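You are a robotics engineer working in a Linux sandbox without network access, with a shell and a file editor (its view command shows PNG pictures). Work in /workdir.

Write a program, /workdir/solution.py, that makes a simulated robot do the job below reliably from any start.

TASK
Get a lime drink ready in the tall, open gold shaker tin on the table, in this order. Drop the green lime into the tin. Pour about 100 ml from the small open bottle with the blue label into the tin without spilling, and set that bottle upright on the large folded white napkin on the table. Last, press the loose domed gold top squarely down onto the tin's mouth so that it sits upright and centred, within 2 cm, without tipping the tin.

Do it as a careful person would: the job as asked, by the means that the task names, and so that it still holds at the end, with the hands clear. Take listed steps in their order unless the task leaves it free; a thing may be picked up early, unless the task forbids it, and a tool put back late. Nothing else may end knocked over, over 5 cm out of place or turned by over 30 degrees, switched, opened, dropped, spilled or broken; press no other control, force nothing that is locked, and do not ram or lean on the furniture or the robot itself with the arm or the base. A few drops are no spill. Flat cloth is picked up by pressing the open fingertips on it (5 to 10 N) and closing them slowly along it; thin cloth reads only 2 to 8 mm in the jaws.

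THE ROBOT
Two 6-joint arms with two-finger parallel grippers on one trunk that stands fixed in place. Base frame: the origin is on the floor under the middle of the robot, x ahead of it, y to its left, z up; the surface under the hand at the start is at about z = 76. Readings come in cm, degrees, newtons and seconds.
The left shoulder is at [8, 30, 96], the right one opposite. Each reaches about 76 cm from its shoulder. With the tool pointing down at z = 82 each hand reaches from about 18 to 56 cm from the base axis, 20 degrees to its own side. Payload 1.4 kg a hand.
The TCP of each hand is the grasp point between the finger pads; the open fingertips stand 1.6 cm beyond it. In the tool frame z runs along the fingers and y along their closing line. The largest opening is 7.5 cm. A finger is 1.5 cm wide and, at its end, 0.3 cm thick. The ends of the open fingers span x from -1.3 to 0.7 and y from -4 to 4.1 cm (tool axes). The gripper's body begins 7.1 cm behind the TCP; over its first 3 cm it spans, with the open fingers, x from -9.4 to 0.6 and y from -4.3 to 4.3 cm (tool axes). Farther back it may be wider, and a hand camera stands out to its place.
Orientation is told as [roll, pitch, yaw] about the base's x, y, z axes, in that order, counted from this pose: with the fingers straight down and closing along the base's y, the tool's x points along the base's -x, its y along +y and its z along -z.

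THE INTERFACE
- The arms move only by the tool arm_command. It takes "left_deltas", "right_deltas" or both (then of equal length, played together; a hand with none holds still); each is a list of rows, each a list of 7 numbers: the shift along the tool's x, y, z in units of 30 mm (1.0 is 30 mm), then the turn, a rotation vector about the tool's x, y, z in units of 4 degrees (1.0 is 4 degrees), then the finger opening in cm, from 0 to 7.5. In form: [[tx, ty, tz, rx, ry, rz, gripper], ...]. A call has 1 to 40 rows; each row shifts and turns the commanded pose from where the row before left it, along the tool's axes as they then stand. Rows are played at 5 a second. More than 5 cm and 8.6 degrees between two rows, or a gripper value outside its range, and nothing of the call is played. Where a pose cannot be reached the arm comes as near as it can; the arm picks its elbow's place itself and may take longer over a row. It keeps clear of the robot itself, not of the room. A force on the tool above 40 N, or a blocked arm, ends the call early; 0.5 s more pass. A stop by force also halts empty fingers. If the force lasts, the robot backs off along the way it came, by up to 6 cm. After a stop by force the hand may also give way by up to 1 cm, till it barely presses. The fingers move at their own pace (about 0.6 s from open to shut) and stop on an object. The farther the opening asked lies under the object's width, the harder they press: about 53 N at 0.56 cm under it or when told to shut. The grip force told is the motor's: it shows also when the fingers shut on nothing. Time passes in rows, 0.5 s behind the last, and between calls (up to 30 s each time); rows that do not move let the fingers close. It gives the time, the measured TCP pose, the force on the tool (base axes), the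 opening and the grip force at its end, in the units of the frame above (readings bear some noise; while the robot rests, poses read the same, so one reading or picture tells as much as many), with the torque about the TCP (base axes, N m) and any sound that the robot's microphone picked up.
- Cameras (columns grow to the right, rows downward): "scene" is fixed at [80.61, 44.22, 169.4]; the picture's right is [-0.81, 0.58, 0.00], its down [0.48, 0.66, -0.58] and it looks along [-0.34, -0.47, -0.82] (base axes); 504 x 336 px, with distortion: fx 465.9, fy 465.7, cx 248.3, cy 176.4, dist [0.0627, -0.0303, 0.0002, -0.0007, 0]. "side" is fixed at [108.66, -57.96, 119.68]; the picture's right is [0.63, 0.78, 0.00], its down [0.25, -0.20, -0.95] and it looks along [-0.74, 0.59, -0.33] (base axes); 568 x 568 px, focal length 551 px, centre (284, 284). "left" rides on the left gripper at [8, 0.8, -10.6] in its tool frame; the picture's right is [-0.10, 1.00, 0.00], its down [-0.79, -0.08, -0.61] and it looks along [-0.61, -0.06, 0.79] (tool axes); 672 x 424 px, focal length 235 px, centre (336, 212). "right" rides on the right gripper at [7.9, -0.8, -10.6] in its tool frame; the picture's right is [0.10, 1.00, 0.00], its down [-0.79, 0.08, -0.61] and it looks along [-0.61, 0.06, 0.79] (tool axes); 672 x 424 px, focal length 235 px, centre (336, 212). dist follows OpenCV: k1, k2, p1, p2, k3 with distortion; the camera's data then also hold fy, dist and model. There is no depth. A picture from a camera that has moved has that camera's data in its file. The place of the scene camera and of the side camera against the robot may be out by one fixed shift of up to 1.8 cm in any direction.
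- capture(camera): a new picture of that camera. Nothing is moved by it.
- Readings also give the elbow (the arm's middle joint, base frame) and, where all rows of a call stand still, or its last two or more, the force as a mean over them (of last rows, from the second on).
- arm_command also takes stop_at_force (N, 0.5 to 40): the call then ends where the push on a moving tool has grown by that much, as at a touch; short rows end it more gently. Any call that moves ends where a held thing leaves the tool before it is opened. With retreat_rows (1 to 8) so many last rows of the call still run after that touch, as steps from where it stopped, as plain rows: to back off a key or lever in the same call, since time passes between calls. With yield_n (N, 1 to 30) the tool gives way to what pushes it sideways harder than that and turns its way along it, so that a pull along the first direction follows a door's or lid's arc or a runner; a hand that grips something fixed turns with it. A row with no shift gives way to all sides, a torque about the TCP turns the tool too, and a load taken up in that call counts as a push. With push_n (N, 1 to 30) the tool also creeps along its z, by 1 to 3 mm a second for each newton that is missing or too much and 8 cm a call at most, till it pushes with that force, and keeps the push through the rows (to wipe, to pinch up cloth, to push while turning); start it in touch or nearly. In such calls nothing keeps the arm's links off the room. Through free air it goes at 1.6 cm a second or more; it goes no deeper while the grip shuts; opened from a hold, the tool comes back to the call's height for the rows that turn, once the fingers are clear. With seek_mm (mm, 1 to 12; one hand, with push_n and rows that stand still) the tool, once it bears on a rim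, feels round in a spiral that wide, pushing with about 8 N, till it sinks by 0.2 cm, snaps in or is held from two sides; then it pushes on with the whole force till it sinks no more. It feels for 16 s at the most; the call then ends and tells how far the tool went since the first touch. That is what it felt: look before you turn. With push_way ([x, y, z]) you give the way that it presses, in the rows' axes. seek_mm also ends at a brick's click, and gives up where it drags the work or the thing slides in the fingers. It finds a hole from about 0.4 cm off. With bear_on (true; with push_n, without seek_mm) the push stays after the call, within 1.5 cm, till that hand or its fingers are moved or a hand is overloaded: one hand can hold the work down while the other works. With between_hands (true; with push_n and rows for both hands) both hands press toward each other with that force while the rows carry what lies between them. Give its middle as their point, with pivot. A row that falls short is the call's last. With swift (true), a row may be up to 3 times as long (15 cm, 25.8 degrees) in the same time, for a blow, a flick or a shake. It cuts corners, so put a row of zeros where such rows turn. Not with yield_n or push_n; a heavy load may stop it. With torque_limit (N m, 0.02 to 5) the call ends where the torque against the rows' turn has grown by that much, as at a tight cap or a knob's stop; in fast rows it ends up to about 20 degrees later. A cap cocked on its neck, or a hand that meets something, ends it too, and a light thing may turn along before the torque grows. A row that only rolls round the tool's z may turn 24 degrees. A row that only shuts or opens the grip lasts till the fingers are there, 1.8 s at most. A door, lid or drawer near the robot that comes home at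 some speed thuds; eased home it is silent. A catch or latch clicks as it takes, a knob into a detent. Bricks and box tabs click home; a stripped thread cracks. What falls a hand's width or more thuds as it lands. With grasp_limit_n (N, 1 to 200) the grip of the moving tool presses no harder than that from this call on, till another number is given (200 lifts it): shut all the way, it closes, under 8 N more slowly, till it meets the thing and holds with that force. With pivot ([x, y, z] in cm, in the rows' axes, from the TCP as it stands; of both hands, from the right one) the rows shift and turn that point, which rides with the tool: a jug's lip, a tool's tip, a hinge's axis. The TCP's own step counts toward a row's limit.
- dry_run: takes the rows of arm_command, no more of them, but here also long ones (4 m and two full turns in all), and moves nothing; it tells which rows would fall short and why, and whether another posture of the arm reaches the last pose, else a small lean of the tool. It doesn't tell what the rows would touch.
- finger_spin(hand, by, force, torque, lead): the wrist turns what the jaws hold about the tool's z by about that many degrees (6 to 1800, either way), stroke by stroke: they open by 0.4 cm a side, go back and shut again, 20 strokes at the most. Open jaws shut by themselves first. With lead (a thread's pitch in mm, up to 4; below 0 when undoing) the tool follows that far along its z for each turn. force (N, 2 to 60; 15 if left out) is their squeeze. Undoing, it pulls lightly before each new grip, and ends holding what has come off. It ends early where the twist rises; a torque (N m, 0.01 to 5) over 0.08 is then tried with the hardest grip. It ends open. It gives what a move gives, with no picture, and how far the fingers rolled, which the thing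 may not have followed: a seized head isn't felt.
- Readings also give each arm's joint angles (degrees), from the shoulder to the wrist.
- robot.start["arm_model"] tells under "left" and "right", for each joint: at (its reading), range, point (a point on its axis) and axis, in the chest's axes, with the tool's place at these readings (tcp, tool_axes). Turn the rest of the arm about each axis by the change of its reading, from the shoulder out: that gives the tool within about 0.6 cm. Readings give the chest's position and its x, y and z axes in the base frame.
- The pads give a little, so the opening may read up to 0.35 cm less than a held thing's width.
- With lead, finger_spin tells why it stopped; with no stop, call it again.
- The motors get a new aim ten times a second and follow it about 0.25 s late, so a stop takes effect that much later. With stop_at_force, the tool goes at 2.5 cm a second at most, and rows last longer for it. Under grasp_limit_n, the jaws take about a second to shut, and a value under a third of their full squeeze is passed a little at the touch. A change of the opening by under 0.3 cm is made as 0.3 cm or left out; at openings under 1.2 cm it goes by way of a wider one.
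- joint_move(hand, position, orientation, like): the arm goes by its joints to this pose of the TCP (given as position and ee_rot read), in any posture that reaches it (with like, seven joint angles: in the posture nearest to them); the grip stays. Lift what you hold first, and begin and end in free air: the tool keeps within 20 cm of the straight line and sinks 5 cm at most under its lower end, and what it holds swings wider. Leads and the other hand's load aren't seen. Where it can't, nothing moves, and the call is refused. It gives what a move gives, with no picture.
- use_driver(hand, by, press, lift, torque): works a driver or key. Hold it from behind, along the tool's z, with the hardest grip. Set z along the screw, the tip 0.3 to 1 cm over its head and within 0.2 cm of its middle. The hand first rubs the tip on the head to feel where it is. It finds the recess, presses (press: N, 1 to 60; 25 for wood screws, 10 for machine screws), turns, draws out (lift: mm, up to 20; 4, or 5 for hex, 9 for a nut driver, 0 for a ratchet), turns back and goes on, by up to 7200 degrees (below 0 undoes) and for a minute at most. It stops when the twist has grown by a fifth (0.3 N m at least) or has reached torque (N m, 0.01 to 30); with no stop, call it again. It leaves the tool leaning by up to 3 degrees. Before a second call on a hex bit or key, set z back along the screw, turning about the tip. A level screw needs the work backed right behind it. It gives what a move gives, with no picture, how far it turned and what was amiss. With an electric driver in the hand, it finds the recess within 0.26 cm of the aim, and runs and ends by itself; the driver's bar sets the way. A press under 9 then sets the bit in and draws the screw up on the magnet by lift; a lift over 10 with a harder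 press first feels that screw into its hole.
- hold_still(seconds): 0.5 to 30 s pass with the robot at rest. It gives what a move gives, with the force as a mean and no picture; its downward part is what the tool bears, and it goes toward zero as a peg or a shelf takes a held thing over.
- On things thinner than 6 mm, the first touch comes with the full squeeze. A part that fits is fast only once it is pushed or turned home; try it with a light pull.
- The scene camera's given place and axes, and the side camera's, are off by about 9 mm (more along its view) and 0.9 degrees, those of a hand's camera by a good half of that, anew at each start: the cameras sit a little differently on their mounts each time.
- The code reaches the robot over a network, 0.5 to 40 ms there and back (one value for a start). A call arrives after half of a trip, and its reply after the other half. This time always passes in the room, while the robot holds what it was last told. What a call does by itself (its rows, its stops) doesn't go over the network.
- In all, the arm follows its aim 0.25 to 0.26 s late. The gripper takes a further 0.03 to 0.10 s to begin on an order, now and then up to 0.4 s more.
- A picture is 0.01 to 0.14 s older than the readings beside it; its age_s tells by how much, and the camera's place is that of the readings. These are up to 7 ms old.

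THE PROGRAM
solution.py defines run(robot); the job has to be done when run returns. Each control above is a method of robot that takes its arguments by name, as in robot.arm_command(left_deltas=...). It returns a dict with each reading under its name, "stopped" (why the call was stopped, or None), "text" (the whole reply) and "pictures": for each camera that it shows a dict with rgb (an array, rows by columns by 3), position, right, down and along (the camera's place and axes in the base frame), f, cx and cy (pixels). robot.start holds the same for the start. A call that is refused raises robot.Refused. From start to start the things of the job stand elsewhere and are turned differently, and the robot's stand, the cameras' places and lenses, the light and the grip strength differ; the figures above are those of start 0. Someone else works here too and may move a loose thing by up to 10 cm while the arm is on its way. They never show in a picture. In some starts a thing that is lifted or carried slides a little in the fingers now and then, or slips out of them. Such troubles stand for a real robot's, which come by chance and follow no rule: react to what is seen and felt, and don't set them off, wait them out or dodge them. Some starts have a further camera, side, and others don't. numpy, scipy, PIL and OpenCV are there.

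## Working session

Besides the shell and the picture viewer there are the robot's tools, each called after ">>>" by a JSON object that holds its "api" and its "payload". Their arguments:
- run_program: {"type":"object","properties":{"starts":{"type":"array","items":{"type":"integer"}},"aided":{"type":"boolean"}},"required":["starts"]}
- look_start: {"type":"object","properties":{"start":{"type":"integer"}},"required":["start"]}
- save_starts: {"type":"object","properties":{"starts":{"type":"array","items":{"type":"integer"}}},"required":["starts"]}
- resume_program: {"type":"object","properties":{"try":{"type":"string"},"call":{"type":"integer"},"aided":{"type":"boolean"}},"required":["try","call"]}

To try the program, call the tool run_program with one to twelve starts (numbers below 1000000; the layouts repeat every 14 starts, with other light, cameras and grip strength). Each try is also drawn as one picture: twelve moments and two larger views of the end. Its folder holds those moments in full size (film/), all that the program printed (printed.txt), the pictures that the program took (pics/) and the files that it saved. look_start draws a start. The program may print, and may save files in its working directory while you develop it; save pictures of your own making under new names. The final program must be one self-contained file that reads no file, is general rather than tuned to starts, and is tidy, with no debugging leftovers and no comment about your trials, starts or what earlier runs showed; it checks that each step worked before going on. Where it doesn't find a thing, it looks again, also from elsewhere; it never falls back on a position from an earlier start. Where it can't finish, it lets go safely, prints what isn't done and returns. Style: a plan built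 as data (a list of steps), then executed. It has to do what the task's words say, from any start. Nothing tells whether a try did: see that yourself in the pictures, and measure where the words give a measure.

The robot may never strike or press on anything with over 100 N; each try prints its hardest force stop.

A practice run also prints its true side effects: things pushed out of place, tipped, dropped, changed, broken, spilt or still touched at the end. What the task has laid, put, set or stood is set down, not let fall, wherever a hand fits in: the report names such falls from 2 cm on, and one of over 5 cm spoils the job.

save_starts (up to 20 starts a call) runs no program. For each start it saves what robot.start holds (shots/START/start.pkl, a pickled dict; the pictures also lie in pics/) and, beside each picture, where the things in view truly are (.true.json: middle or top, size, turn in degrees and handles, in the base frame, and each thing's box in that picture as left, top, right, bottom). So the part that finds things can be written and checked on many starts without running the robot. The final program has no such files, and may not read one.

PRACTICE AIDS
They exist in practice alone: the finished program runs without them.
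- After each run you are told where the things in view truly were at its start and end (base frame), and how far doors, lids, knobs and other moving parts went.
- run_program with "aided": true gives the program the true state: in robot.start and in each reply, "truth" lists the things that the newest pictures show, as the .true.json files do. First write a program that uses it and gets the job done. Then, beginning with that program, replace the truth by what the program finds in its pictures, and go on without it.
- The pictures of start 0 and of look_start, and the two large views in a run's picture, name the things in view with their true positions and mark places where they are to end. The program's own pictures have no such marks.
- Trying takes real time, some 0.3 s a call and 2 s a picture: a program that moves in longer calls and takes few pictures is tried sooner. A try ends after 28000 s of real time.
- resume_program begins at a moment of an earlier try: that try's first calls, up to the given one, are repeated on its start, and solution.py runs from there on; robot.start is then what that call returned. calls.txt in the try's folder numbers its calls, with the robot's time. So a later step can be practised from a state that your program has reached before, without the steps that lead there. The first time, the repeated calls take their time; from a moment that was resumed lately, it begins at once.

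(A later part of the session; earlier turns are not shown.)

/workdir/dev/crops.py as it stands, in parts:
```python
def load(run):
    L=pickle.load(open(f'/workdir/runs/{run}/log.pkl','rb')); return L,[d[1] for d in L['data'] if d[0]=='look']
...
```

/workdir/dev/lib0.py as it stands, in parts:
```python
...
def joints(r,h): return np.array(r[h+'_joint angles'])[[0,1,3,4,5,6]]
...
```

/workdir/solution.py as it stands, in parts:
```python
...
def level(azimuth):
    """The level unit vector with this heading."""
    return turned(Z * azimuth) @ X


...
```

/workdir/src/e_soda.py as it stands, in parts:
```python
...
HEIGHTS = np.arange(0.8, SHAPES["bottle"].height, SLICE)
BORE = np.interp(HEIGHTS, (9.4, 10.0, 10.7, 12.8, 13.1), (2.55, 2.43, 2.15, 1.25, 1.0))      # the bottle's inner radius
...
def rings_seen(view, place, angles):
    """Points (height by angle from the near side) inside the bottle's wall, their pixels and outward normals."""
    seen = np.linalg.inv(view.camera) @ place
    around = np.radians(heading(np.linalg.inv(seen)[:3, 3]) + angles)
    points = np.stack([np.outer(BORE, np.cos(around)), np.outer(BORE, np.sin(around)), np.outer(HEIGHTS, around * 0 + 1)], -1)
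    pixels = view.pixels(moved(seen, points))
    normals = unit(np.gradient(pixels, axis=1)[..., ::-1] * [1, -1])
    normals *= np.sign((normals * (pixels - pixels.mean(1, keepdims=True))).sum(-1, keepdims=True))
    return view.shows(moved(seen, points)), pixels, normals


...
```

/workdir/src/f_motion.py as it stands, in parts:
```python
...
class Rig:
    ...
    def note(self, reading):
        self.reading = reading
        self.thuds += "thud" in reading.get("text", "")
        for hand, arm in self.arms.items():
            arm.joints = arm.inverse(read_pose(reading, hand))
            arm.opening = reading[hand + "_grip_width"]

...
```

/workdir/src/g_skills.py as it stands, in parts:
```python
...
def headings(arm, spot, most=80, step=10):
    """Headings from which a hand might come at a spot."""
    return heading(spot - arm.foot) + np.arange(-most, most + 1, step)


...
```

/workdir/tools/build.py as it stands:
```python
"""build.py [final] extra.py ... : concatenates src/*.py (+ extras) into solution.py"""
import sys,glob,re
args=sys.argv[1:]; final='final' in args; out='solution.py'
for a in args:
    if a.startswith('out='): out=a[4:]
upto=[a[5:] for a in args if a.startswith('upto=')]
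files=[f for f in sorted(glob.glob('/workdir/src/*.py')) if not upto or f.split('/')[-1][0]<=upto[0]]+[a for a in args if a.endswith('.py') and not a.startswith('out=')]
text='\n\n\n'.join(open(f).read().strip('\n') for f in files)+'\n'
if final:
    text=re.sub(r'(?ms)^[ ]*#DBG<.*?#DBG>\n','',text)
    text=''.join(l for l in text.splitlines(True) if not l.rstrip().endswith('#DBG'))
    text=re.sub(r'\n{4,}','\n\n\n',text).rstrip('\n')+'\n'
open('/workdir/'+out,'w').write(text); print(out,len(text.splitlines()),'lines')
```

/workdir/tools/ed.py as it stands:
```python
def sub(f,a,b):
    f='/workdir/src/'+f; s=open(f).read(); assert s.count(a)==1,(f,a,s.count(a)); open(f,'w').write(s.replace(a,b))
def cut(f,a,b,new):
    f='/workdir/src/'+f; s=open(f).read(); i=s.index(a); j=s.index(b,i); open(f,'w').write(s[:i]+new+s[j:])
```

```bash
cd /workdir && cat src/e_scene.py
```

```text
# ---------------------------------------------------------------------------------------------- keeping track

SHOT_DOUBT = np.array([0.15] * 3 + [0.07] * 3)          # of the camera's pose in any one picture
ON_TABLE = np.array([0.05, 0.05, 0.05, 6.0, 6.0, 0.02])
ON_TIN = np.array([8.0, 8.0, 0.05, 0.6, 0.6, 0.6])
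IN_HAND = np.array([1.0, 5.0, 1.0, 0.8, 0.08, 0.8])
# Pairs of the least support and match that will do for a thing where it was, and for one found elsewhere.
TRACKED = {"bottle": [(0.45, 0.45)], "napkin": [(0.3, 0.7)], "lime": [(0.35, 0.45), (0.25, 0.8)],
           "top": [(0.3, 0.6), (0.2, 0.75)], "other": [(0.4, 0.6), (0.2, 0.75)]}
FOUND = {"bottle": [(0.65, 0.65)], "napkin": [(0.65, 0.65)], "other": [(0.65, 0.65), (0.45, 0.88)]}


def doubt_of(thing):
    """How little is known of a thing's pose once it may have been moved."""
    doubt = (IN_HAND if thing.holder else ON_TIN if thing.on_tin() else ON_TABLE).copy()
    if SHAPES[thing.kind].twist:
        doubt[2] = 40
    return doubt


def meets(sighting, demands):
    return sighting is not None and any(sighting.support > support and sighting.match > match
                                        for support, match in demands.get(sighting.kind, demands["other"]))


class Scene:
    """A Kalman filter over the arms' errors and the things' poses, fed with the hand cameras' pictures."""

    def __init__(self, rig):
        self.rig, self.things = rig, rig.things
        sizes = {**{hand: len(ARM_DOUBT) for hand in rig.arms}, **{kind: 6 for kind in SHAPES}, "shot": 6}
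        ends = np.cumsum(list(sizes.values()))
        self.slots = {name: slice(end - size, end) for (name, size), end in zip(sizes.items(), ends)}
        self.spread = np.eye(ends[-1])
        for hand in rig.arms:
            self.renew(hand, ARM_DOUBT)

    def renew(self, name, doubt):
        slot = self.slots[name]
        self.spread[slot] = self.spread[:, slot] = 0
        self.spread[slot, slot] = np.diag(doubt ** 2)

    def loosen(self, name, doubt):
        self.spread[self.slots[name], self.slots[name]] += np.diag(np.asarray(doubt) ** 2)

    def forget(self, kind):
        thing = self.things.pop(kind, None)
        if thing and thing.holder:
            thing.holder.held, thing.holder.load = None, np.zeros(3)

    def put(self, kind, place, holder=None, doubt=None):
        """Take a thing to be about here from now on."""
        self.forget(kind)
        thing = self.things[kind] = Thing(kind, place, holder)
        if holder:
            holder.held = thing
        self.renew(kind, doubt_of(thing) if doubt is None else np.asarray(doubt))

    def slopes(self, arm, thing):
        """How a thing would move before an arm's camera with each of the filter's unknowns."""
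        frame = thing.pose()
        slopes = np.zeros((len(self.spread), 6))
        slopes[self.slots[thing.kind]] = nudging(thing.holder.tool() if thing.holder else pose(place=frame[:3, 3]), frame)
        slopes[self.slots[arm.hand]] = -arm.slopes(frame)
        if thing.holder:
            slopes[self.slots[thing.holder.hand]][:12] += thing.holder.slopes(frame)[:12]
        if thing.holder is not arm:
            slopes[self.slots["shot"]] = -nudging(arm.tool() @ arm.mount, frame)
        return slopes

    def apply(self, change):
        for hand, arm in self.rig.arms.items():
            arm.set_errors(arm.errors + change[self.slots[hand]])
        for kind, thing in self.things.items():
            thing.place = nudge(change[self.slots[kind]], thing.place[:3, 3] * (not thing.holder)) @ thing.place

    def weigh(self, arm, sightings, spread, done):
        """The best further change, the spread after it, and how badly the sightings then fit."""
        curvature = np.linalg.inv(spread)
        slope, cost = curvature @ done, done @ curvature @ done
        camera = arm.tool() @ arm.mount
        for sighting in sightings:
            thing = self.things[sighting.kind]
            shot = nudge(done[self.slots["shot"]] * (thing.holder is not arm))
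            miss = change_between(camera @ shot @ sighting.seen, thing.pose())
            slopes = self.slopes(arm, thing)
            curvature = curvature + slopes @ sighting.curvature @ slopes.T
            slope = slope + slopes @ (sighting.curvature @ miss + sighting.slope)
            cost += miss @ (sighting.curvature @ miss + 2 * sighting.slope)
        change = -np.linalg.solve(curvature, slope)
        return change, np.linalg.inv(curvature), cost + slope @ change

    def absorb(self, arm, sightings):
        """Update the filter; a thing that fits badly counts as moved if it is held or well seen, else as mistaken."""
        def loosened(kind):
            extra = np.zeros(len(done))
            extra[self.slots[kind]] = doubt_of(self.things[kind]) ** 2
            return spread + np.diag(extra)

        spread, done = self.spread, np.zeros(len(self.spread))
        while sightings:
            cost = self.weigh(arm, sightings, spread, done)[2]
            options = [(12, sightings, loosened(sighting.kind), sighting.kind) for sighting in sightings
                       if self.things[sighting.kind].holder or meets(sighting, FOUND)]
            options += [(30, [s for s in sightings if s is not sighting], spread, sighting.kind) for sighting in sightings]
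            costs = [price + self.weigh(arm, kept, wider, done)[2] for price, kept, wider, _ in options]
            if min(costs) > cost:
                break
            price, sightings, spread, kind = options[int(np.argmin(costs))]
            DEBUG.say("   ", "moved" if price < 20 else "dropped", kind, round(cost, 1), round(min(costs) - price, 1))  #DBG
        for _ in range(3):
            change, self.spread, _ = self.weigh(arm, sightings, spread, done)
            self.apply(change)
            done += change
        return sightings

    def sight(self, view, arm, thing, doubt, loose=True):
        """Fit a thing to a picture, from where it is within a doubt (a covariance); with loose, it may have shifted."""
        slot, spread = self.slots[thing.kind], self.spread.copy()
        spread[slot] = spread[:, slot] = 0
        spread[slot, slot] = doubt + loose * np.diag(np.minimum(doubt_of(thing), [9, 9, 30, 2, 2, 2]) ** 2)
        slopes = self.slopes(arm, thing)
        spread = slopes.T @ spread @ slopes + np.diag([0.5] * 3 + [0.2] * 3) ** 2
        sighting = view.fit(thing.kind, thing.pose(), spread, (14, 10, 7, 5, 3, 2, 2) if loose else (4, 3, 2, 2))
        self.tried.append(sighting)  #DBG
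        return sighting

    def track(self, view, arm, thing):
        """A sighting of a thing where it was, or near there if that fits clearly better; None if neither will do."""
        doubt = self.spread[self.slots[thing.kind], self.slots[thing.kind]]
        sighting = self.sight(view, arm, thing, doubt, loose=False)
        if not sighting or sighting.match < 0.9:
            other = self.sight(view, arm, thing, doubt)
            if not sighting or other and other.match > sighting.match + 0.1:
                sighting = other
        return sighting if meets(sighting, TRACKED) else None

    def find(self, view, arm, kind):
        """Look for a thing where it was, and if it is not there, all around."""
        view.hide_behind(self.things.values(), kind)
        known = self.things.get(kind)
        if known and known.holder:
            return None if SHAPES[kind].rings else self.track(view, arm, known)
        tracked, area = None, WORK_AREA
        if known and not known.lost:
            tracked, area = self.track(view, arm, known), [(middle - 12, middle + 12) for middle in known.place[:2, 3]]
            if tracked and tracked.match > 0.7:
                return tracked
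        sighting, least = tracked, tracked.support + 0.1 if tracked else 0
        for place in view.search(kind, area) + ([known.place] if known and known.lost else []):
            other = self.sight(view, arm, Thing(kind, place), 0)
            if meets(other, FOUND) and other.support > least:
                sighting, found, least = other, place, other.support
        if sighting is not tracked and (not known or known.lost or np.linalg.norm((found - known.place)[:3, 3]) > 3):
            DEBUG.say("    found", kind, found[:3, 3], round(sighting.support, 2))  #DBG
            self.put(kind, found)
        return sighting

    def look(self, arm, kinds):
        """Take a picture with an arm's camera and learn from it; gives the view and the things that it showed."""
        view = View(self.rig.robot.capture(camera=arm.hand)["pictures"][arm.hand], arm, self.rig.arms.values())
        self.tried = []  #DBG
        self.loosen(arm.hand, 0.02 * ARM_DOUBT)
        seen = []
        for glass in (False, True):
            self.renew("shot", SHOT_DOUBT)
            sightings = [self.find(view, arm, kind) for kind in kinds if bool(SHAPES[kind].rings) == glass]
            seen += [sighting.kind for sighting in self.absorb(arm, [s for s in sightings if s])]
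            view.camera = arm.tool() @ arm.mount
        DEBUG.look(self, view, arm, seen)  #DBG
        return view, seen
```

```bash
cd /workdir && sed -n '808p;1179p;1181p' solution.py && python3 - <<'E'
import sys; sys.path.insert(0,'tools')
from ed import *
sub('e_soda.py',"""    points = np.stack([np.outer(BORE, np.cos(around)), np.outer(BORE, np.sin(around)), np.outer(HEIGHTS, around * 0 + 1)], -1)
""","""    points = np.stack([np.outer(BORE, np.cos(around)), np.outer(BORE, np.sin(around)),
                       np.outer(HEIGHTS, np.ones_like(around))], -1)
""")
E
python3 tools/build.py final; awk 'length>122{print FNR": "length": "$0}' solution.py
python3 - <<'E'
import ast,re
src=open('/workdir/solution.py').read(); t=ast.parse(src)
names=set()
for n in ast.walk(t):
    if isinstance(n,(ast.FunctionDef,ast.ClassDef)): names.add(n.name)
    elif isinstance(n,ast.Name) and isinstance(n.ctx,ast.Store): names.add(n.id)
    elif isinstance(n,ast.Attribute) and isinstance(n.ctx,ast.Store): names.add(n.attr)
    elif isinstance(n,ast.alias): names.add((n.asname or n.name).split('.')[0])
    elif isinstance(n,ast.arg): names.add(n.arg)
print([x for x in names if len(re.findall(r'\b'+re.escape(x)+r'\b',src))<2])
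# locals stored but never loaded
for f in ast.walk(t):
    if isinstance(f,ast.FunctionDef):
        st={n.id for n in ast.walk(f) if isinstance(n,ast.Name) and isinstance(n.ctx,ast.Store)}|{a.arg for a in f.args.args}
        ld={n.id for n in ast.walk(f) if isinstance(n,ast.Name) and isinstance(n.ctx,ast.Load)}
        u=st-ld-{'_','self'}
        if u: print(f.name,u)
E
```

```text
    points = np.stack([np.outer(BORE, np.cos(around)), np.outer(BORE, np.sin(around)), np.outer(HEIGHTS, around * 0 + 1)], -1)
        for course, (rank, elevation), more in itertools.product(headings(arm, middle, 70), enumerate(elevations), (0, 6, 12)):
            marks = middle + np.outer((-1, 1, 0, 0), np.cross(Z, level(course)) * 3) + np.outer((0, 0, -0.4, 0.5), Z * height)
solution.py 1805 lines
719: 123:             options += [(30, [s for s in sightings if s is not sighting], spread, sighting.kind) for sighting in sightings]
975: 123:             self.note(self.robot.joint_move(hand=arm.hand, position=arm.command[:3, 3].tolist(), orientation=turn.tolist(),
1022: 125:             stops = np.vstack([stops, arm.home, np.r_[joints[0], arm.home[1:]], np.r_[joints[0], arm.home[1:3], joints[3:]]])
1180: 127:         for course, (rank, elevation), more in itertools.product(headings(arm, middle, 70), enumerate(elevations), (0, 6, 12)):
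1182: 126:             marks = middle + np.outer((-1, 1, 0, 0), np.cross(Z, level(course)) * 3) + np.outer((0, 0, -0.4, 0.5), Z * height)
['run']
```

```bash
cd /workdir && python3 - <<'E'
import sys; sys.path.insert(0,'tools')
from ed import *
sub('e_scene.py',"""            options += [(30, [s for s in sightings if s is not sighting], spread, sighting.kind) for sighting in sightings]
""","""            options += [(30, [other for other in sightings if other is not sighting], spread, sighting.kind)
                        for sighting in sightings]
""")
sub('f_motion.py',"""            self.note(self.robot.joint_move(hand=arm.hand, position=arm.command[:3, 3].tolist(), orientation=turn.tolist(),
                                            like=list(self.reading[arm.hand + "_joint angles"])))
""","""            self.note(self.robot.joint_move(hand=arm.hand, position=arm.command[:3, 3].tolist(),
                                            orientation=turn.tolist(), like=list(self.reading[arm.hand + "_joint angles"])))
""") if False else None
sub('f_motion.py',"""            self.note(self.robot.joint_move(hand=arm.hand, position=arm.command[:3, 3].tolist(), orientation=turn.tolist(),
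                                            like=list(self.reading[arm.hand + "_joint angles"])))
""","""            self.note(self.robot.joint_move(
                hand=arm.hand, position=arm.command[:3, 3].tolist(), orientation=turn.tolist(),
                like=list(self.reading[arm.hand + "_joint angles"])))
""")
sub('f_motion.py',"""            stops = np.vstack([stops, arm.home, np.r_[joints[0], arm.home[1:]], np.r_[joints[0], arm.home[1:3], joints[3:]]])
""","""            stops = np.vstack([stops, arm.home, np.r_[joints[0], arm.home[1:]],
                               np.r_[joints[0], arm.home[1:3], joints[3:]]])
""")
sub('g_skills.py',"""        for course, (rank, elevation), more in itertools.product(headings(arm, middle, 70), enumerate(elevations), (0, 6, 12)):
""","""        options = itertools.product(headings(arm, middle, 70), enumerate(elevations), (0, 6, 12))
        for course, (rank, elevation), more in options:
""")
sub('g_skills.py',"""            marks = middle + np.outer((-1, 1, 0, 0), np.cross(Z, level(course)) * 3) + np.outer((0, 0, -0.4, 0.5), Z * height)
""","""            across = np.cross(Z, level(course))
            marks = middle + np.array([-3 * across, 3 * across, -0.4 * height * Z, 0.5 * height * Z])
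""")
E
python3 tools/build.py final; awk 'length>122{print FNR": "length": "$0}' solution.py; python3 -c "import solution" && echo ok; rm -rf __pycache__; grep -n "^# ---" -B3 solution.py | head -60; md5sum solution.py
```

```text
solution.py 1810 lines
ok
27-    """A step did not work; it may be tried again."""
28-
29-
30:# ---------------------------------------------------------------------------------------------- geometry
--
110-                     for k in np.arange(1, count + 1) / count])
111-
112-
113:# ---------------------------------------------------------------------------------------------- the arms
--
264-        return pose(turn, eye - turn @ self.mount[:3, 3])
265-
266-
267:# ---------------------------------------------------------------------------------------------- the things
--
349-    return moved(arm.stand, middles), np.r_[balls[:, 3], np.full(LINK_BALLS, 4.0)]
350-
351-
352:# ---------------------------------------------------------------------------------------------- seeing
--
612-                        fitting / len(shown), fitting / shown.sum())
613-
614-
615:# ---------------------------------------------------------------------------------------------- keeping track
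--
781-        return view, seen
782-
783-
784:# ---------------------------------------------------------------------------------------------- the soda
--
838-    return VOLUMES[evidence.argmax()] if evidence.max() > least else None
839-
840-
841:# ---------------------------------------------------------------------------------------------- moving
--
1063-            self.follow(arm, path, 2.5 if arm.held else 4.0)
1064-
1065-
1066:# ---------------------------------------------------------------------------------------------- handling
--
1443-        self.recover()
1444-
1445-
1446:# ---------------------------------------------------------------------------------------------- the job
606ffa7ead4caaeca186ae9935ca964e  solution.py
```

>>> {"api": "run_program", "payload": {"starts": [1000,1001,1002,1003,1004,1005,1006,1007,1008,1009,1010,1011]}}

```text
start 1000: the program ran to its end; ended at 365 s after 218 calls; force stops 0; side effects: none; picture: runs/043_start1000/film.png
truly, at the start (base frame, cm): lime middle [43.6, 9.6, 78.3], turned 62.0 degrees; cocktail shaker middle [45.1, -11.6, 83.1], turned 1.0 degrees; soda water bottle middle [55.7, -10.6, 84.1], turned -56.0 degrees; folded napkin middle [76.6, -17.2, 76.3], turned 11.0 degrees; shaker top middle [56.3, 19.4, 80.6], turned 120.0 degrees; dip dish middle [72.0, -41.0, 78.0], turned -90.0 degrees; record brush middle [74.0, 25.0, 77.1], turned -98.0 degrees; coaster middle [74.0, 39.0, 76.3], turned -80.0 degrees; coaster middle [74.0, 51.0, 76.3], turned -90.0 degrees; tumbler middle [73.0, -56.0, 80.6], turned -90.0 degrees
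truly, at the end (base frame, cm): lime middle [45.2, -11.7, 79.7], turned -37.0 degrees; cocktail shaker middle [45.1, -11.7, 83.1], turned 1.0 degrees; soda water bottle middle [74.8, -17.6, 84.7], turned -130.0 degrees; folded napkin middle [76.6, -17.2, 76.3], turned 11.0 degrees; shaker top middle [45.1, -11.9, 93.8], turned 48.0 degrees
truly, parts that move: middle table drawer slides from 0 (shut) to 330 (open) mm: 0 at the start, 0 to 0 on the way, 0 at the end; left table drawer slides from 0 (shut) to 330 (open) mm: 0 at the start, 0 to 0 on the way, 0 at the end; power and volume knob turns from 0 (shut) to 240 (open) degrees: 0 at the start, 0 to 0 on the way, 0 at the end
About 98 of 194 ml have been poured.
Could not yet press the top onto the tin: the top is no longer where it was.
The drink is ready.

start 1001: the program ran to its end; ended at 324 s after 202 calls; force stops 0; side effects: none; picture: runs/043_start1001/film.png
truly, at the start (base frame, cm): lime middle [50.9, 13.1, 78.3], turned -98.0 degrees; cocktail shaker middle [44.9, 0.5, 83.1], turned -84.0 degrees; soda water bottle middle [51.2, -24.8, 84.1], turned 70.0 degrees; folded napkin middle [70.4, -10.9, 76.3], turned 62.0 degrees; shaker top middle [65.3, 8.6, 80.6], turned -88.0 degrees; dip dish middle [67.0, -36.0, 78.0], turned -90.0 degrees; record brush middle [69.0, 30.0, 77.1], turned -98.0 degrees; coaster middle [69.0, 44.0, 76.3], turned -80.0 degrees; tumbler middle [68.0, -51.0, 80.6], turned -90.0 degrees; coaster middle [69.0, 56.0, 76.3], turned -90.0 degrees; wine glass middle [81.0, -46.0, 86.2], turned -90.0 degrees; foil capsule middle [81.9, -17.9, 97.9], turned 90.0 degrees
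truly, at the end (base frame, cm): lime middle [38.9, 0.8, 79.6], turned -96.0 degrees; cocktail shaker middle [39.0, 0.8, 83.1], turned -84.0 degrees; soda water bottle middle [69.8, -11.4, 84.7], turned 74.0 degrees; folded napkin middle [70.4, -10.9, 76.3], turned 62.0 degrees; shaker top middle [38.9, 0.8, 93.8], turned -110.0 degrees
truly, parts that move: middle table drawer slides from 0 (shut) to 330 (open) mm: 0 at the start, 0 to 0 on the way, 0 at the end
About 99 of 163 ml have been poured.
The drink is ready.

start 1002: the program ran to its end; ended at 336 s after 211 calls; force stops 0; side effects: none; picture: runs/043_start1002/film.png
truly, at the start (base frame, cm): lime middle [42.8, 4.9, 78.3], turned 28.0 degrees; cocktail shaker middle [52.0, 5.0, 83.1], turned -90.0 degrees; soda water bottle middle [42.1, -16.6, 84.1], turned 48.0 degrees; folded napkin middle [70.5, -3.1, 76.3], turned -164.0 degrees; shaker top middle [53.4, 26.3, 80.6], turned -127.0 degrees; dip dish middle [67.0, -31.0, 78.0], turned -90.0 degrees; record brush middle [69.0, 35.0, 77.1], turned -98.0 degrees; tumbler middle [68.0, -46.0, 80.6], turned -90.0 degrees; coaster middle [69.0, 49.0, 76.3], turned -80.0 degrees; middle table drawer middle [56.3, 5.0, 63.9], slid to 0.0 (shut 0.0, open 33.0); wine glass middle [81.0, -41.0, 86.2], turned -90.0 degrees; coaster middle [69.0, 61.0, 76.3], turned -90.0 degrees
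truly, at the end (base frame, cm): lime middle [52.1, 4.9, 79.2], turned -5.0 degrees; cocktail shaker middle [52.1, 4.9, 83.1], turned -90.0 degrees; soda water bottle middle [69.3, -3.6, 84.7], turned 38.0 degrees; folded napkin middle [70.5, -3.1, 76.3], turned -164.0 degrees; shaker top middle [52.1, 4.8, 93.8], turned -158.0 degrees
truly, parts that move: middle table drawer slides from 0 (shut) to 330 (open) mm: 0 at the start, 0 to 0 on the way, 0 at the end; left table drawer slides from 0 (shut) to 330 (open) mm: 0 at the start, 0 to 0 on the way, 0 at the end
About 95 of 186 ml have been poured.
The drink is ready.

start 1003: the program ran to its end; ended at 343 s after 212 calls; force stops 0; side effects: none; picture: runs/043_start1003/film.png
truly, at the start (base frame, cm): lime middle [48.7, 18.7, 78.3], turned -115.0 degrees; cocktail shaker middle [54.8, -2.7, 83.1], turned 158.0 degrees; soda water bottle middle [44.9, -18.0, 84.1], turned -142.0 degrees; folded napkin middle [74.2, -13.9, 76.3], turned 125.0 degrees; shaker top middle [62.0, 14.1, 80.6], turned 2.0 degrees; dip dish middle [72.0, -36.0, 78.0], turned -90.0 degrees; record brush middle [74.0, 30.0, 77.1], turned -98.0 degrees; coaster middle [74.0, 44.0, 76.3], turned -80.0 degrees; tumbler middle [73.0, -51.0, 80.6], turned -90.0 degrees
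truly, at the end (base frame, cm): lime middle [54.7, -2.9, 78.9], turned -39.0 degrees; cocktail shaker middle [54.8, -2.7, 83.1], turned 157.0 degrees; soda water bottle middle [73.8, -13.7, 84.7], turned -151.0 degrees; folded napkin middle [74.2, -13.9, 76.3], turned 125.0 degrees; shaker top middle [54.7, -2.8, 93.8], turned -15.0 degrees
truly, parts that move: middle table drawer slides from 0 (shut) to 330 (open) mm: 0 at the start, 0 to 0 on the way, 0 at the end; left table drawer slides from 0 (shut) to 330 (open) mm: 0 at the start, 0 to 0 on the way, 0 at the end
About 104 of 179 ml have been poured.
The drink is ready.

start 1004: the program ran to its end; ended at 356 s after 217 calls; force stops 0; side effects: none; picture: runs/043_start1004/film.png
truly, at the start (base frame, cm): lime middle [42.8, 10.6, 78.3], turned 100.0 degrees; cocktail shaker middle [46.1, -9.0, 83.1], turned 79.0 degrees; soda water bottle middle [46.1, -24.6, 84.1], turned 159.0 degrees; folded napkin middle [68.6, -16.6, 76.3], turned -133.0 degrees; shaker top middle [57.7, 7.8, 80.6], turned -123.0 degrees; record brush middle [69.0, 25.0, 77.1], turned -98.0 degrees; coaster middle [69.0, 39.0, 76.3], turned -80.0 degrees; coaster middle [69.0, 51.0, 76.3], turned -90.0 degrees; dip dish middle [67.0, -41.0, 78.0], turned -90.0 degrees; middle table drawer middle [56.3, -5.0, 63.9], slid to 0.0 (shut 0.0, open 33.0)
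truly, at the end (base frame, cm): lime middle [46.1, -9.1, 79.3], turned 141.0 degrees; cocktail shaker middle [46.2, -9.1, 83.1], turned 79.0 degrees; soda water bottle middle [67.3, -16.8, 84.7], turned 171.0 degrees; folded napkin middle [68.6, -16.6, 76.3], turned -133.0 degrees; shaker top middle [46.2, -9.2, 93.8], turned -141.0 degrees
truly, parts that move: middle table drawer slides from 0 (shut) to 330 (open) mm: 0 at the start, 0 to 0 on the way, 0 at the end
About 92 of 155 ml have been poured.
Could not yet press the top onto the tin: the top is no longer where it was.
The drink is ready.

start 1005: the program ran to its end; ended at 314 s after 206 calls; force stops 0; side effects: none; picture: runs/043_start1005/film.png
truly, at the start (base frame, cm): lime middle [41.0, 21.6, 78.3], turned 139.0 degrees; cocktail shaker middle [45.5, 0.6, 83.1], turned -18.0 degrees; soda water bottle middle [39.6, -24.8, 84.1], turned -121.0 degrees; folded napkin middle [63.7, -8.5, 76.3], turned -147.0 degrees; shaker top middle [62.9, 10.5, 80.6], turned -78.0 degrees; record brush middle [69.0, 30.0, 77.1], turned -98.0 degrees; coaster middle [69.0, 44.0, 76.3], turned -80.0 degrees; dip dish middle [67.0, -36.0, 78.0], turned -90.0 degrees; coaster middle [69.0, 56.0, 76.3], turned -90.0 degrees; middle table drawer middle [56.3, 0.0, 63.9], slid to 0.0 (shut 0.0, open 33.0); tumbler middle [68.0, -51.0, 80.6], turned -90.0 degrees
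truly, at the end (base frame, cm): lime middle [45.7, 0.8, 79.7], turned 171.0 degrees; cocktail shaker middle [45.6, 0.6, 83.1], turned -18.0 degrees; soda water bottle middle [63.0, -8.8, 84.7], turned -144.0 degrees; folded napkin middle [63.7, -8.5, 76.3], turned -147.0 degrees; shaker top middle [45.6, 0.5, 93.8], turned -97.0 degrees
truly, parts that move: middle table drawer slides from 0 (shut) to 330 (open) mm: 0 at the start, 0 to 0 on the way, 0 at the end
About 100 of 189 ml have been poured.
The drink is ready.

start 1006: the program ran to its end; ended at 362 s after 226 calls; force stops 0; side effects: none; picture: runs/043_start1006/film.png
truly, at the start (base frame, cm): lime middle [47.6, 23.5, 78.3], turned 35.0 degrees; cocktail shaker middle [63.9, -0.4, 83.1], turned -165.0 degrees; soda water bottle middle [49.5, -4.2, 84.1], turned 161.0 degrees; folded napkin middle [69.0, -20.0, 76.3], turned -90.0 degrees; shaker top middle [66.0, 14.2, 80.6], turned 142.0 degrees; dip dish middle [72.0, -36.0, 78.0], turned -90.0 degrees; record brush middle [74.0, 30.0, 77.1], turned -98.0 degrees; coaster middle [74.0, 44.0, 76.3], turned -80.0 degrees; tumbler middle [73.0, -51.0, 80.6], turned -90.0 degrees; coaster middle [74.0, 56.0, 76.3], turned -90.0 degrees
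truly, at the end (base frame, cm): lime middle [63.9, -0.4, 79.4], turned -26.0 degrees; cocktail shaker middle [63.9, -0.4, 83.1], turned -165.0 degrees; soda water bottle middle [68.2, -20.1, 84.7], turned 142.0 degrees; folded napkin middle [69.0, -20.0, 76.3], turned -90.0 degrees; shaker top middle [63.9, -0.5, 93.8], turned 130.0 degrees
truly, parts that move: middle table drawer slides from 0 (shut) to 330 (open) mm: 0 at the start, 0 to 0 on the way, 0 at the end; left table drawer slides from 0 (shut) to 330 (open) mm: 0 at the start, 0 to 0 on the way, 0 at the end
About 91 of 157 ml have been poured.
The drink is ready.

start 1007: the program ran to its end; ended at 347 s after 219 calls; force stops 0; side effects: none; picture: runs/043_start1007/film.png
truly, at the start (base frame, cm): lime middle [46.3, 1.1, 78.3], turned -50.0 degrees; cocktail shaker middle [54.8, -16.9, 83.1], turned -38.0 degrees; soda water bottle middle [54.6, -33.0, 84.1], turned 8.0 degrees; folded napkin middle [78.1, -19.0, 76.3], turned 83.0 degrees; shaker top middle [51.1, 18.5, 80.6], turned 154.0 degrees; dip dish middle [72.0, -41.0, 78.0], turned -90.0 degrees; record brush middle [74.0, 25.0, 77.1], turned -98.0 degrees; coaster middle [74.0, 39.0, 76.3], turned -80.0 degrees; coaster middle [74.0, 51.0, 76.3], turned -90.0 degrees; tumbler middle [73.0, -56.0, 80.6], turned -90.0 degrees
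truly, at the end (base frame, cm): lime middle [54.8, -17.0, 79.1], turned -51.0 degrees; cocktail shaker middle [54.8, -17.0, 83.1], turned -38.0 degrees; soda water bottle middle [77.1, -19.4, 84.7], turned 38.0 degrees; folded napkin middle [78.1, -19.0, 76.3], turned 83.0 degrees; shaker top middle [54.9, -17.0, 93.8], turned 110.0 degrees
truly, parts that move: middle table drawer slides from 0 (shut) to 330 (open) mm: 0 at the start, 0 to 0 on the way, 0 at the end; right table drawer slides from 0 (shut) to 330 (open) mm: 0 at the start, 0 to 0 on the way, 0 at the end
About 104 of 198 ml have been poured.
Could not yet press the top onto the tin: the top is no longer where it was.
The drink is ready.

start 1008: the program ran to its end; ended at 365 s after 223 calls; force stops 0; side effects: none; picture: runs/043_start1008/film.png
truly, at the start (base frame, cm): lime middle [51.0, 6.4, 78.3], turned 76.0 degrees; cocktail shaker middle [62.5, 4.5, 83.1], turned 108.0 degrees; soda water bottle middle [48.7, -12.5, 84.1], turned 171.0 degrees; folded napkin middle [64.0, -15.0, 76.3], turned -90.0 degrees; shaker top middle [44.0, 29.8, 80.6], turned -12.0 degrees; dip dish middle [67.0, -31.0, 78.0], turned -90.0 degrees; record brush middle [69.0, 35.0, 77.1], turned -98.0 degrees; tumbler middle [68.0, -46.0, 80.6], turned -90.0 degrees; coaster middle [69.0, 49.0, 76.3], turned -80.0 degrees; wine glass middle [81.0, -41.0, 86.2], turned -90.0 degrees; coaster middle [69.0, 61.0, 76.3], turned -90.0 degrees
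truly, at the end (base frame, cm): lime middle [62.5, 4.6, 79.5], turned 34.0 degrees; cocktail shaker middle [62.5, 4.5, 83.1], turned 108.0 degrees; soda water bottle middle [63.4, -15.2, 84.7], turned 163.0 degrees; folded napkin middle [64.0, -15.0, 76.3], turned -90.0 degrees; shaker top middle [62.5, 4.4, 93.8], turned -40.0 degrees
truly, parts that move: middle table drawer slides from 0 (shut) to 330 (open) mm: 0 at the start, 0 to 0 on the way, 0 at the end
About 96 of 149 ml have been poured.
The drink is ready.

start 1009: the program ran to its end; ended at 365 s after 218 calls; force stops 0; side effects: none; picture: runs/043_start1009/film.png
truly, at the start (base frame, cm): lime middle [34.3, 17.2, 78.3], turned -102.0 degrees; cocktail shaker middle [43.4, -4.8, 83.1], turned 151.0 degrees; soda water bottle middle [32.1, -24.5, 84.1], turned 22.0 degrees; folded napkin middle [65.0, -7.2, 76.3], turned 102.0 degrees; shaker top middle [48.9, 22.8, 80.6], turned -60.0 degrees; dip dish middle [62.0, -36.0, 78.0], turned -90.0 degrees; record brush middle [64.0, 30.0, 77.1], turned -98.0 degrees; coaster middle [64.0, 44.0, 76.3], turned -80.0 degrees; tumbler middle [63.0, -51.0, 80.6], turned -90.0 degrees; coaster middle [64.0, 56.0, 76.3], turned -90.0 degrees; foil capsule middle [76.9, -17.9, 97.9], turned 90.0 degrees; wine glass middle [76.0, -46.0, 86.2], turned -90.0 degrees; middle table drawer middle [51.3, 0.0, 63.9], slid to 0.0 (shut 0.0, open 33.0); screw cap middle [77.1, -10.3, 90.0], turned 90.0 degrees; whisky bottle middle [83.5, 26.5, 91.1], turned -102.0 degrees; whisky bottle middle [83.0, 38.5, 94.3], turned -80.0 degrees
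truly, at the end (base frame, cm): lime middle [43.5, -14.5, 79.7], turned -50.0 degrees; cocktail shaker middle [43.6, -14.3, 83.1], turned 146.0 degrees; soda water bottle middle [63.9, -7.4, 84.7], turned 16.0 degrees; folded napkin middle [65.0, -7.2, 76.3], turned 102.0 degrees; shaker top middle [43.7, -14.4, 93.8], turned -108.0 degrees; screw cap middle [76.2, -17.9, 112.7], turned 90.0 degrees
truly, parts that move: middle table drawer slides from 0 (shut) to 330 (open) mm: 0 at the start, 0 to 0 on the way, 0 at the end
Could not yet drop the lime into the tin: the tin is no longer where it was.
About 100 of 204 ml have been poured.
The drink is ready.

start 1010: the program ran to its end; ended at 385 s after 248 calls; force stops 0; side effects: none; picture: runs/043_start1010/film.png
truly, at the start (base frame, cm): lime middle [48.1, 10.6, 78.3], turned 39.0 degrees; cocktail shaker middle [42.9, -6.3, 83.1], turned -60.0 degrees; soda water bottle middle [35.4, -18.2, 84.1], turned -72.0 degrees; folded napkin middle [63.0, -15.3, 76.3], turned -70.0 degrees; shaker top middle [44.4, 21.7, 80.6], turned -83.0 degrees; dip dish middle [62.0, -41.0, 78.0], turned -90.0 degrees; record brush middle [64.0, 25.0, 77.1], turned -98.0 degrees; coaster middle [64.0, 39.0, 76.3], turned -80.0 degrees; coaster middle [64.0, 51.0, 76.3], turned -90.0 degrees; tumbler middle [63.0, -56.0, 80.6], turned -90.0 degrees; foil capsule middle [76.9, -22.9, 97.9], turned 90.0 degrees; screw cap middle [77.1, -15.3, 90.0], turned 90.0 degrees; wine glass middle [76.0, -51.0, 86.2], turned -90.0 degrees; whisky bottle middle [83.0, 33.5, 94.3], turned -80.0 degrees; screw cap middle [76.2, -7.6, 97.5], turned 90.0 degrees; screw cap middle [76.2, -22.9, 112.7],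 turned 90.0 degrees
truly, at the end (base frame, cm): lime middle [42.8, -6.2, 79.7], turned 32.0 degrees; cocktail shaker middle [42.9, -6.3, 83.1], turned -60.0 degrees; soda water bottle middle [62.6, -15.5, 84.7], turned -121.0 degrees; folded napkin middle [63.0, -15.3, 76.3], turned -70.0 degrees; shaker top middle [42.8, -6.4, 93.8], turned -111.0 degrees; screw cap middle [76.2, -22.9, 112.7], turned 90.0 degrees; record brush middle [64.0, 25.0, 77.1], turned -98.0 degrees
truly, parts that move: middle table drawer slides from 0 (shut) to 330 (open) mm: 0 at the start, 0 to 0 on the way, 0 at the end
Could not yet pour 100 ml into the tin: stopped in row 7 (right hand): the held thing left the tool; the commanded pose is now the measured one.
About 101 of 204 ml have been poured.
The drink is ready.

start 1011: the program ran to its end; ended at 354 s after 220 calls; force stops 0; side effects: none; picture: runs/043_start1011/film.png
truly, at the start (base frame, cm): lime middle [34.5, -2.9, 78.3], turned -127.0 degrees; cocktail shaker middle [51.3, -0.1, 83.1], turned 19.0 degrees; soda water bottle middle [41.5, -19.2, 84.1], turned -164.0 degrees; folded napkin middle [69.2, -16.1, 76.3], turned 85.0 degrees; shaker top middle [50.4, 22.4, 80.6], turned 180.0 degrees; dip dish middle [62.0, -36.0, 78.0], turned -90.0 degrees; record brush middle [64.0, 30.0, 77.1], turned -98.0 degrees; coaster middle [64.0, 44.0, 76.3], turned -80.0 degrees; tumbler middle [63.0, -51.0, 80.6], turned -90.0 degrees; coaster middle [64.0, 56.0, 76.3], turned -90.0 degrees; wine glass middle [76.0, -46.0, 86.2], turned -90.0 degrees; foil capsule middle [76.9, -17.9, 97.9], turned 90.0 degrees; screw cap middle [77.1, -10.3, 90.0], turned 90.0 degrees; whisky bottle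 middle [83.5, 26.5, 91.1], turned -102.0 degrees; whisky bottle middle [83.0, 38.5, 94.3], turned -80.0 degrees
truly, at the end (base frame, cm): lime middle [51.4, 0.0, 79.8], turned -126.0 degrees; cocktail shaker middle [51.5, 0.0, 83.1], turned 19.0 degrees; soda water bottle middle [68.4, -16.1, 84.7], turned 157.0 degrees; folded napkin middle [69.2, -16.1, 76.3], turned 85.0 degrees; shaker top middle [51.5, -0.1, 93.8], turned 151.0 degrees
truly, parts that move: power and volume knob turns from 0 (shut) to 240 (open) degrees: 0 at the start, 0 to 0 on the way, 0 at the end; speed knob turns from 0 (shut) to 60 (open) degrees: 60 at the start, 60 to 60 on the way, 60 at the end
About 107 of 154 ml have been poured.
Could not yet press the top onto the tin: the top is no longer where it was.
The drink is ready.
```

View /workdir/runs/043_start1010/film.png

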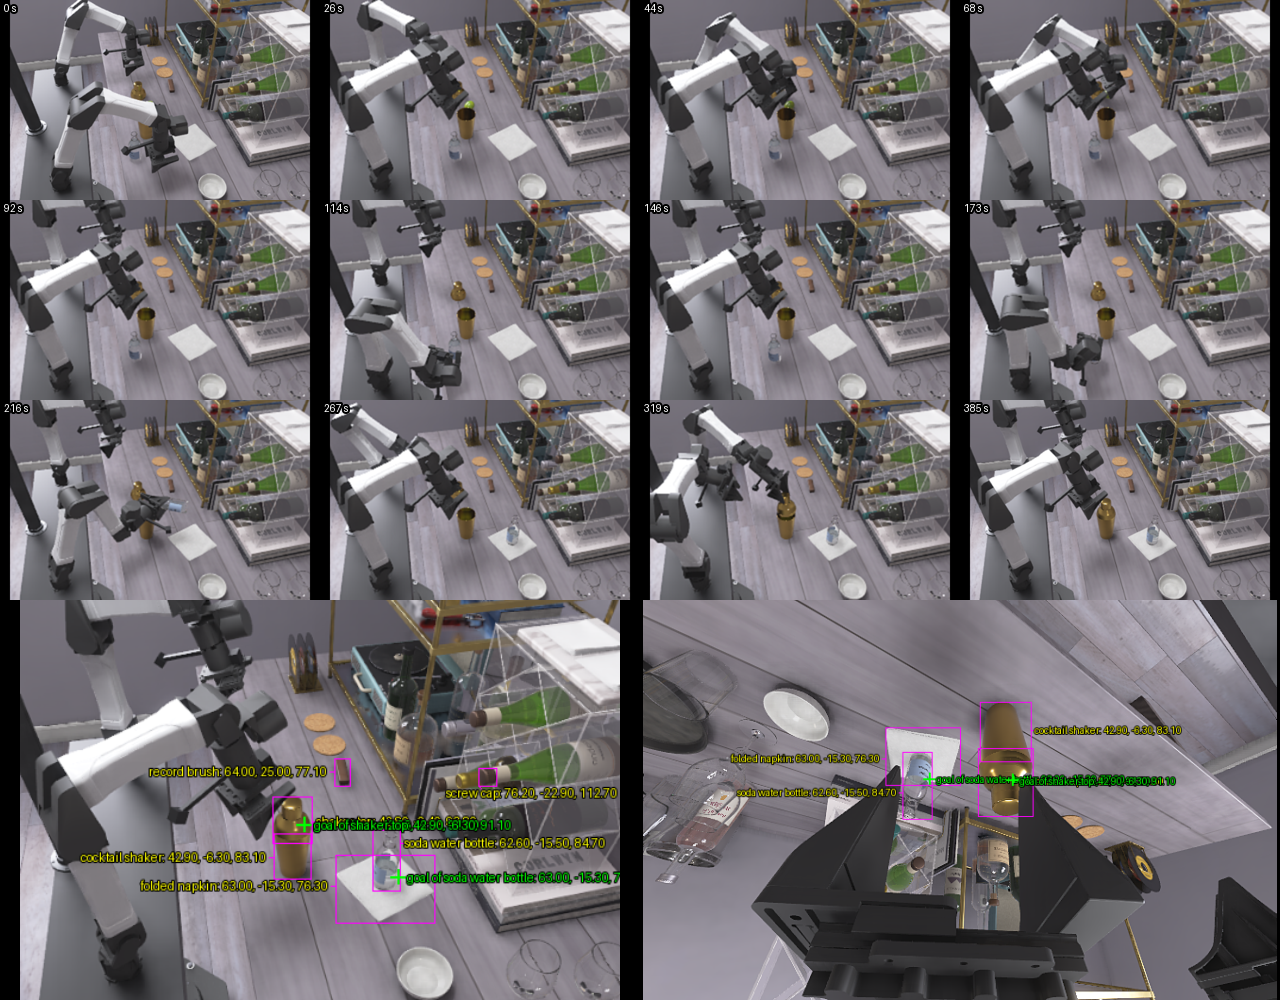

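```bash
cd /workdir && ls runs/043_start1000 runs/043_start1000/film; ls runs/043_start1000/pics | head -8; ls runs/043_start1000/pics | wc -l; tail -90 runs/043_start1000/calls.txt | cut -c1-150 | head -60
```

```text
runs/043_start1000:
calls.txt
film
film.png
pics
printed.txt
solution.py

runs/043_start1000/film:
00_0s.png
01_19s.png
02_41s.png
03_59s.png
04_90s.png
05_108s.png
06_138s.png
07_168s.png
08_218s.png
09_256s.png
10_318s.png
11_365s.png
000_left.json
000_left.png
000_right.json
000_right.png
000_scene.json
000_scene.png
000_side.json
000_side.png
170
129 225.1 s arm_command
130 226.1 s arm_command
131 228.0 s arm_command
132 229.9 s arm_command
133 232.4 s arm_command
134 234.8 s arm_command
135 234.9 s capture
136 235.5 s capture
137 239.6 s arm_command
138 242.5 s arm_command
139 242.5 s capture
140 246.4 s arm_command
141 247.5 s arm_command
142 247.5 s capture
143 248.2 s capture
144 252.6 s arm_command
145 256.1 s arm_command
146 256.1 s capture
147 260.0 s arm_command
148 261.1 s arm_command
149 261.2 s capture
150 262.0 s capture
151 264.8 s arm_command
152 264.8 s capture
153 265.5 s capture
154 268.0 s arm_command
155 268.0 s capture
156 268.7 s capture
157 271.1 s arm_command
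158 271.1 s capture
159 271.9 s capture
160 274.3 s arm_command
161 275.5 s arm_command
162 275.5 s capture
163 276.4 s capture
164 279.1 s arm_command
165 282.1 s arm_command
166 282.1 s capture
167 285.4 s arm_command
168 285.4 s capture
169 288.4 s arm_command
170 291.8 s arm_command
171 296.9 s arm_command
172 296.9 s capture
173 297.3 s capture
174 301.0 s arm_command
175 301.0 s capture
176 303.6 s arm_command
177 304.8 s arm_command
178 305.9 s arm_command
179 305.9 s capture
180 306.3 s capture
181 308.2 s arm_command
182 309.4 s arm_command
183 310.5 s arm_command
184 311.6 s arm_command
185 312.7 s arm_command
186 312.7 s capture
187 313.1 s capture
188 316.4 s arm_command
```

```bash
cd /workdir && cat > /tmp/topmove.py <<'E'
import json,glob,sys,cv2,numpy as np,os
rows=[]
for s in (1000,1004,1007,1011):
    d=f'runs/043_start{s}'
    fs=sorted(f for f in glob.glob(d+'/pics/*_left.png'))
    print(s,[ (os.path.basename(f)[:3], np.round(json.load(open(f[:-3]+'json'))['position']).astype(int).tolist()) for f in fs[-20:]])
E
python3 /tmp/topmove.py; cat runs/043_start1000/pics/050_*.json | head -c 600
```

```text
1000 [('110', [22, 25, 116]), ('116', [31, 4, 101]), ('124', [22, 25, 116]), ('128', [22, 25, 116]), ('148', [22, 25, 116]), ('154', [22, 25, 116]), ('169', [36, 24, 99]), ('172', [32, 25, 83]), ('177', [39, 22, 99]), ('180', [37, 29, 83]), ('183', [40, 28, 83]), ('186', [44, 28, 82]), ('190', [46, 27, 82]), ('194', [48, 26, 81]), ('198', [48, 27, 90]), ('205', [45, 1, 101]), ('213', [45, 1, 97]), ('220', [45, 1, 95]), ('238', [45, 1, 94]), ('254', [21, 6, 111])]
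1004 [('105', [22, 25, 116]), ('111', [33, 6, 101]), ('117', [22, 25, 116]), ('120', [22, 25, 116]), ('141', [22, 25, 116]), ('146', [22, 25, 116]), ('162', [40, 16, 99]), ('166', [37, 19, 89]), ('170', [38, 6, 95]), ('174', [39, 14, 86]), ('177', [43, 13, 85]), ('180', [46, 11, 84]), ('183', [48, 10, 83]), ('189', [49, 9, 82]), ('193', [49, 9, 90]), ('200', [38, 2, 102]), ('209', [38, 2, 98]), ('220', [38, 2, 96]), ('236', [38, 1, 96]), ('252', [34, 10, 108])]
1007 [('106', [22, 25, 116]), ('112', [38, -2, 97]), ('120', [22, 25, 116]), ('123', [22, 25, 116]), ('146', [22, 25, 116]), ('151', [22, 25, 116]), ('170', [22, 25, 116]), ('179', [22, 25, 116]), ('183', [22, 25, 116]), ('186', [22, 25, 116]), ('189', [22, 25, 116]), ('195', [22, 25, 116]), ('201', [22, 25, 116]), ('203', [30, 38, 110]), ('209', [22, 25, 116]), ('211', [29, 0, 105]), ('219', [29, 0, 105]), ('224', [29, 0, 105]), ('239', [29, 0, 105]), ('255', [30, 6, 114])]
1011 [('110', [35, 12, 100]), ('116', [22, 25, 116]), ('121', [22, 25, 116]), ('146', [22, 25, 116]), ('152', [22, 25, 116]), ('168', [31, 26, 98]), ('171', [27, 27, 89]), ('174', [30, 27, 87]), ('179', [36, 27, 98]), ('182', [31, 31, 86]), ('185', [34, 31, 84]), ('188', [38, 31, 83]), ('192', [40, 30, 83]), ('196', [42, 31, 82]), ('200', [42, 31, 91]), ('207', [40, 9, 101]), ('215', [41, 8, 98]), ('222', [41, 8, 96]), ('238', [41, 8, 96]), ('255', [30, 6, 108])]
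{"position": [22.08, -24.87, 116.38], "right": [-0.4252, 0.9046, -0.0315], "down": [0.5444, 0.2834, 0.7895], "along": [0.723, 0.3186, -0.613], "f": 234.8, "cx": 336.0, "cy": 212.0, "age_s": 0.029}
```

```bash
cd /workdir && python3 - <<'E'
import cv2,numpy as np
sets=[(1000,['169_left','172_left','177_left']),(1004,['162_left','166_left','170_left']),(1011,['168_left','171_left','174_left'])]
import glob,os,json
fs=sorted(glob.glob('runs/043_start1007/pics/*_right.png'))
print([(os.path.basename(f)[:3], np.round(json.load(open(f[:-3]+'json'))['position']).astype(int).tolist()) for f in fs[-20:]])
rows=[]
for s,ns in sets:
    r=[]
    for n in ns:
        im=cv2.imread(f'runs/043_start{s}/pics/{n}.png'); im=cv2.resize(im,None,fx=.7,fy=.7,interpolation=cv2.INTER_AREA)
        cv2.putText(im,f'{s} {n}',(4,16),0,.55,(0,0,255),2); r.append(im)
    rows.append(np.hstack(r))
cv2.imwrite('out/m1.png',np.vstack(rows))
E
```

```text
[('141', [47, -2, 95]), ('145', [65, -25, 89]), ('150', [65, -25, 84]), ('163', [49, -24, 101]), ('164', [49, -24, 101]), ('166', [38, 0, 94]), ('169', [36, -1, 84]), ('175', [36, -6, 99]), ('178', [30, -5, 90]), ('182', [33, -3, 89]), ('185', [35, 0, 87]), ('188', [37, 1, 86]), ('194', [39, 2, 85]), ('199', [39, 2, 93]), ('200', [39, 2, 93]), ('208', [42, -19, 104]), ('218', [41, -19, 101]), ('223', [41, -19, 100]), ('238', [42, -19, 99]), ('251', [38, -28, 112])]
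```

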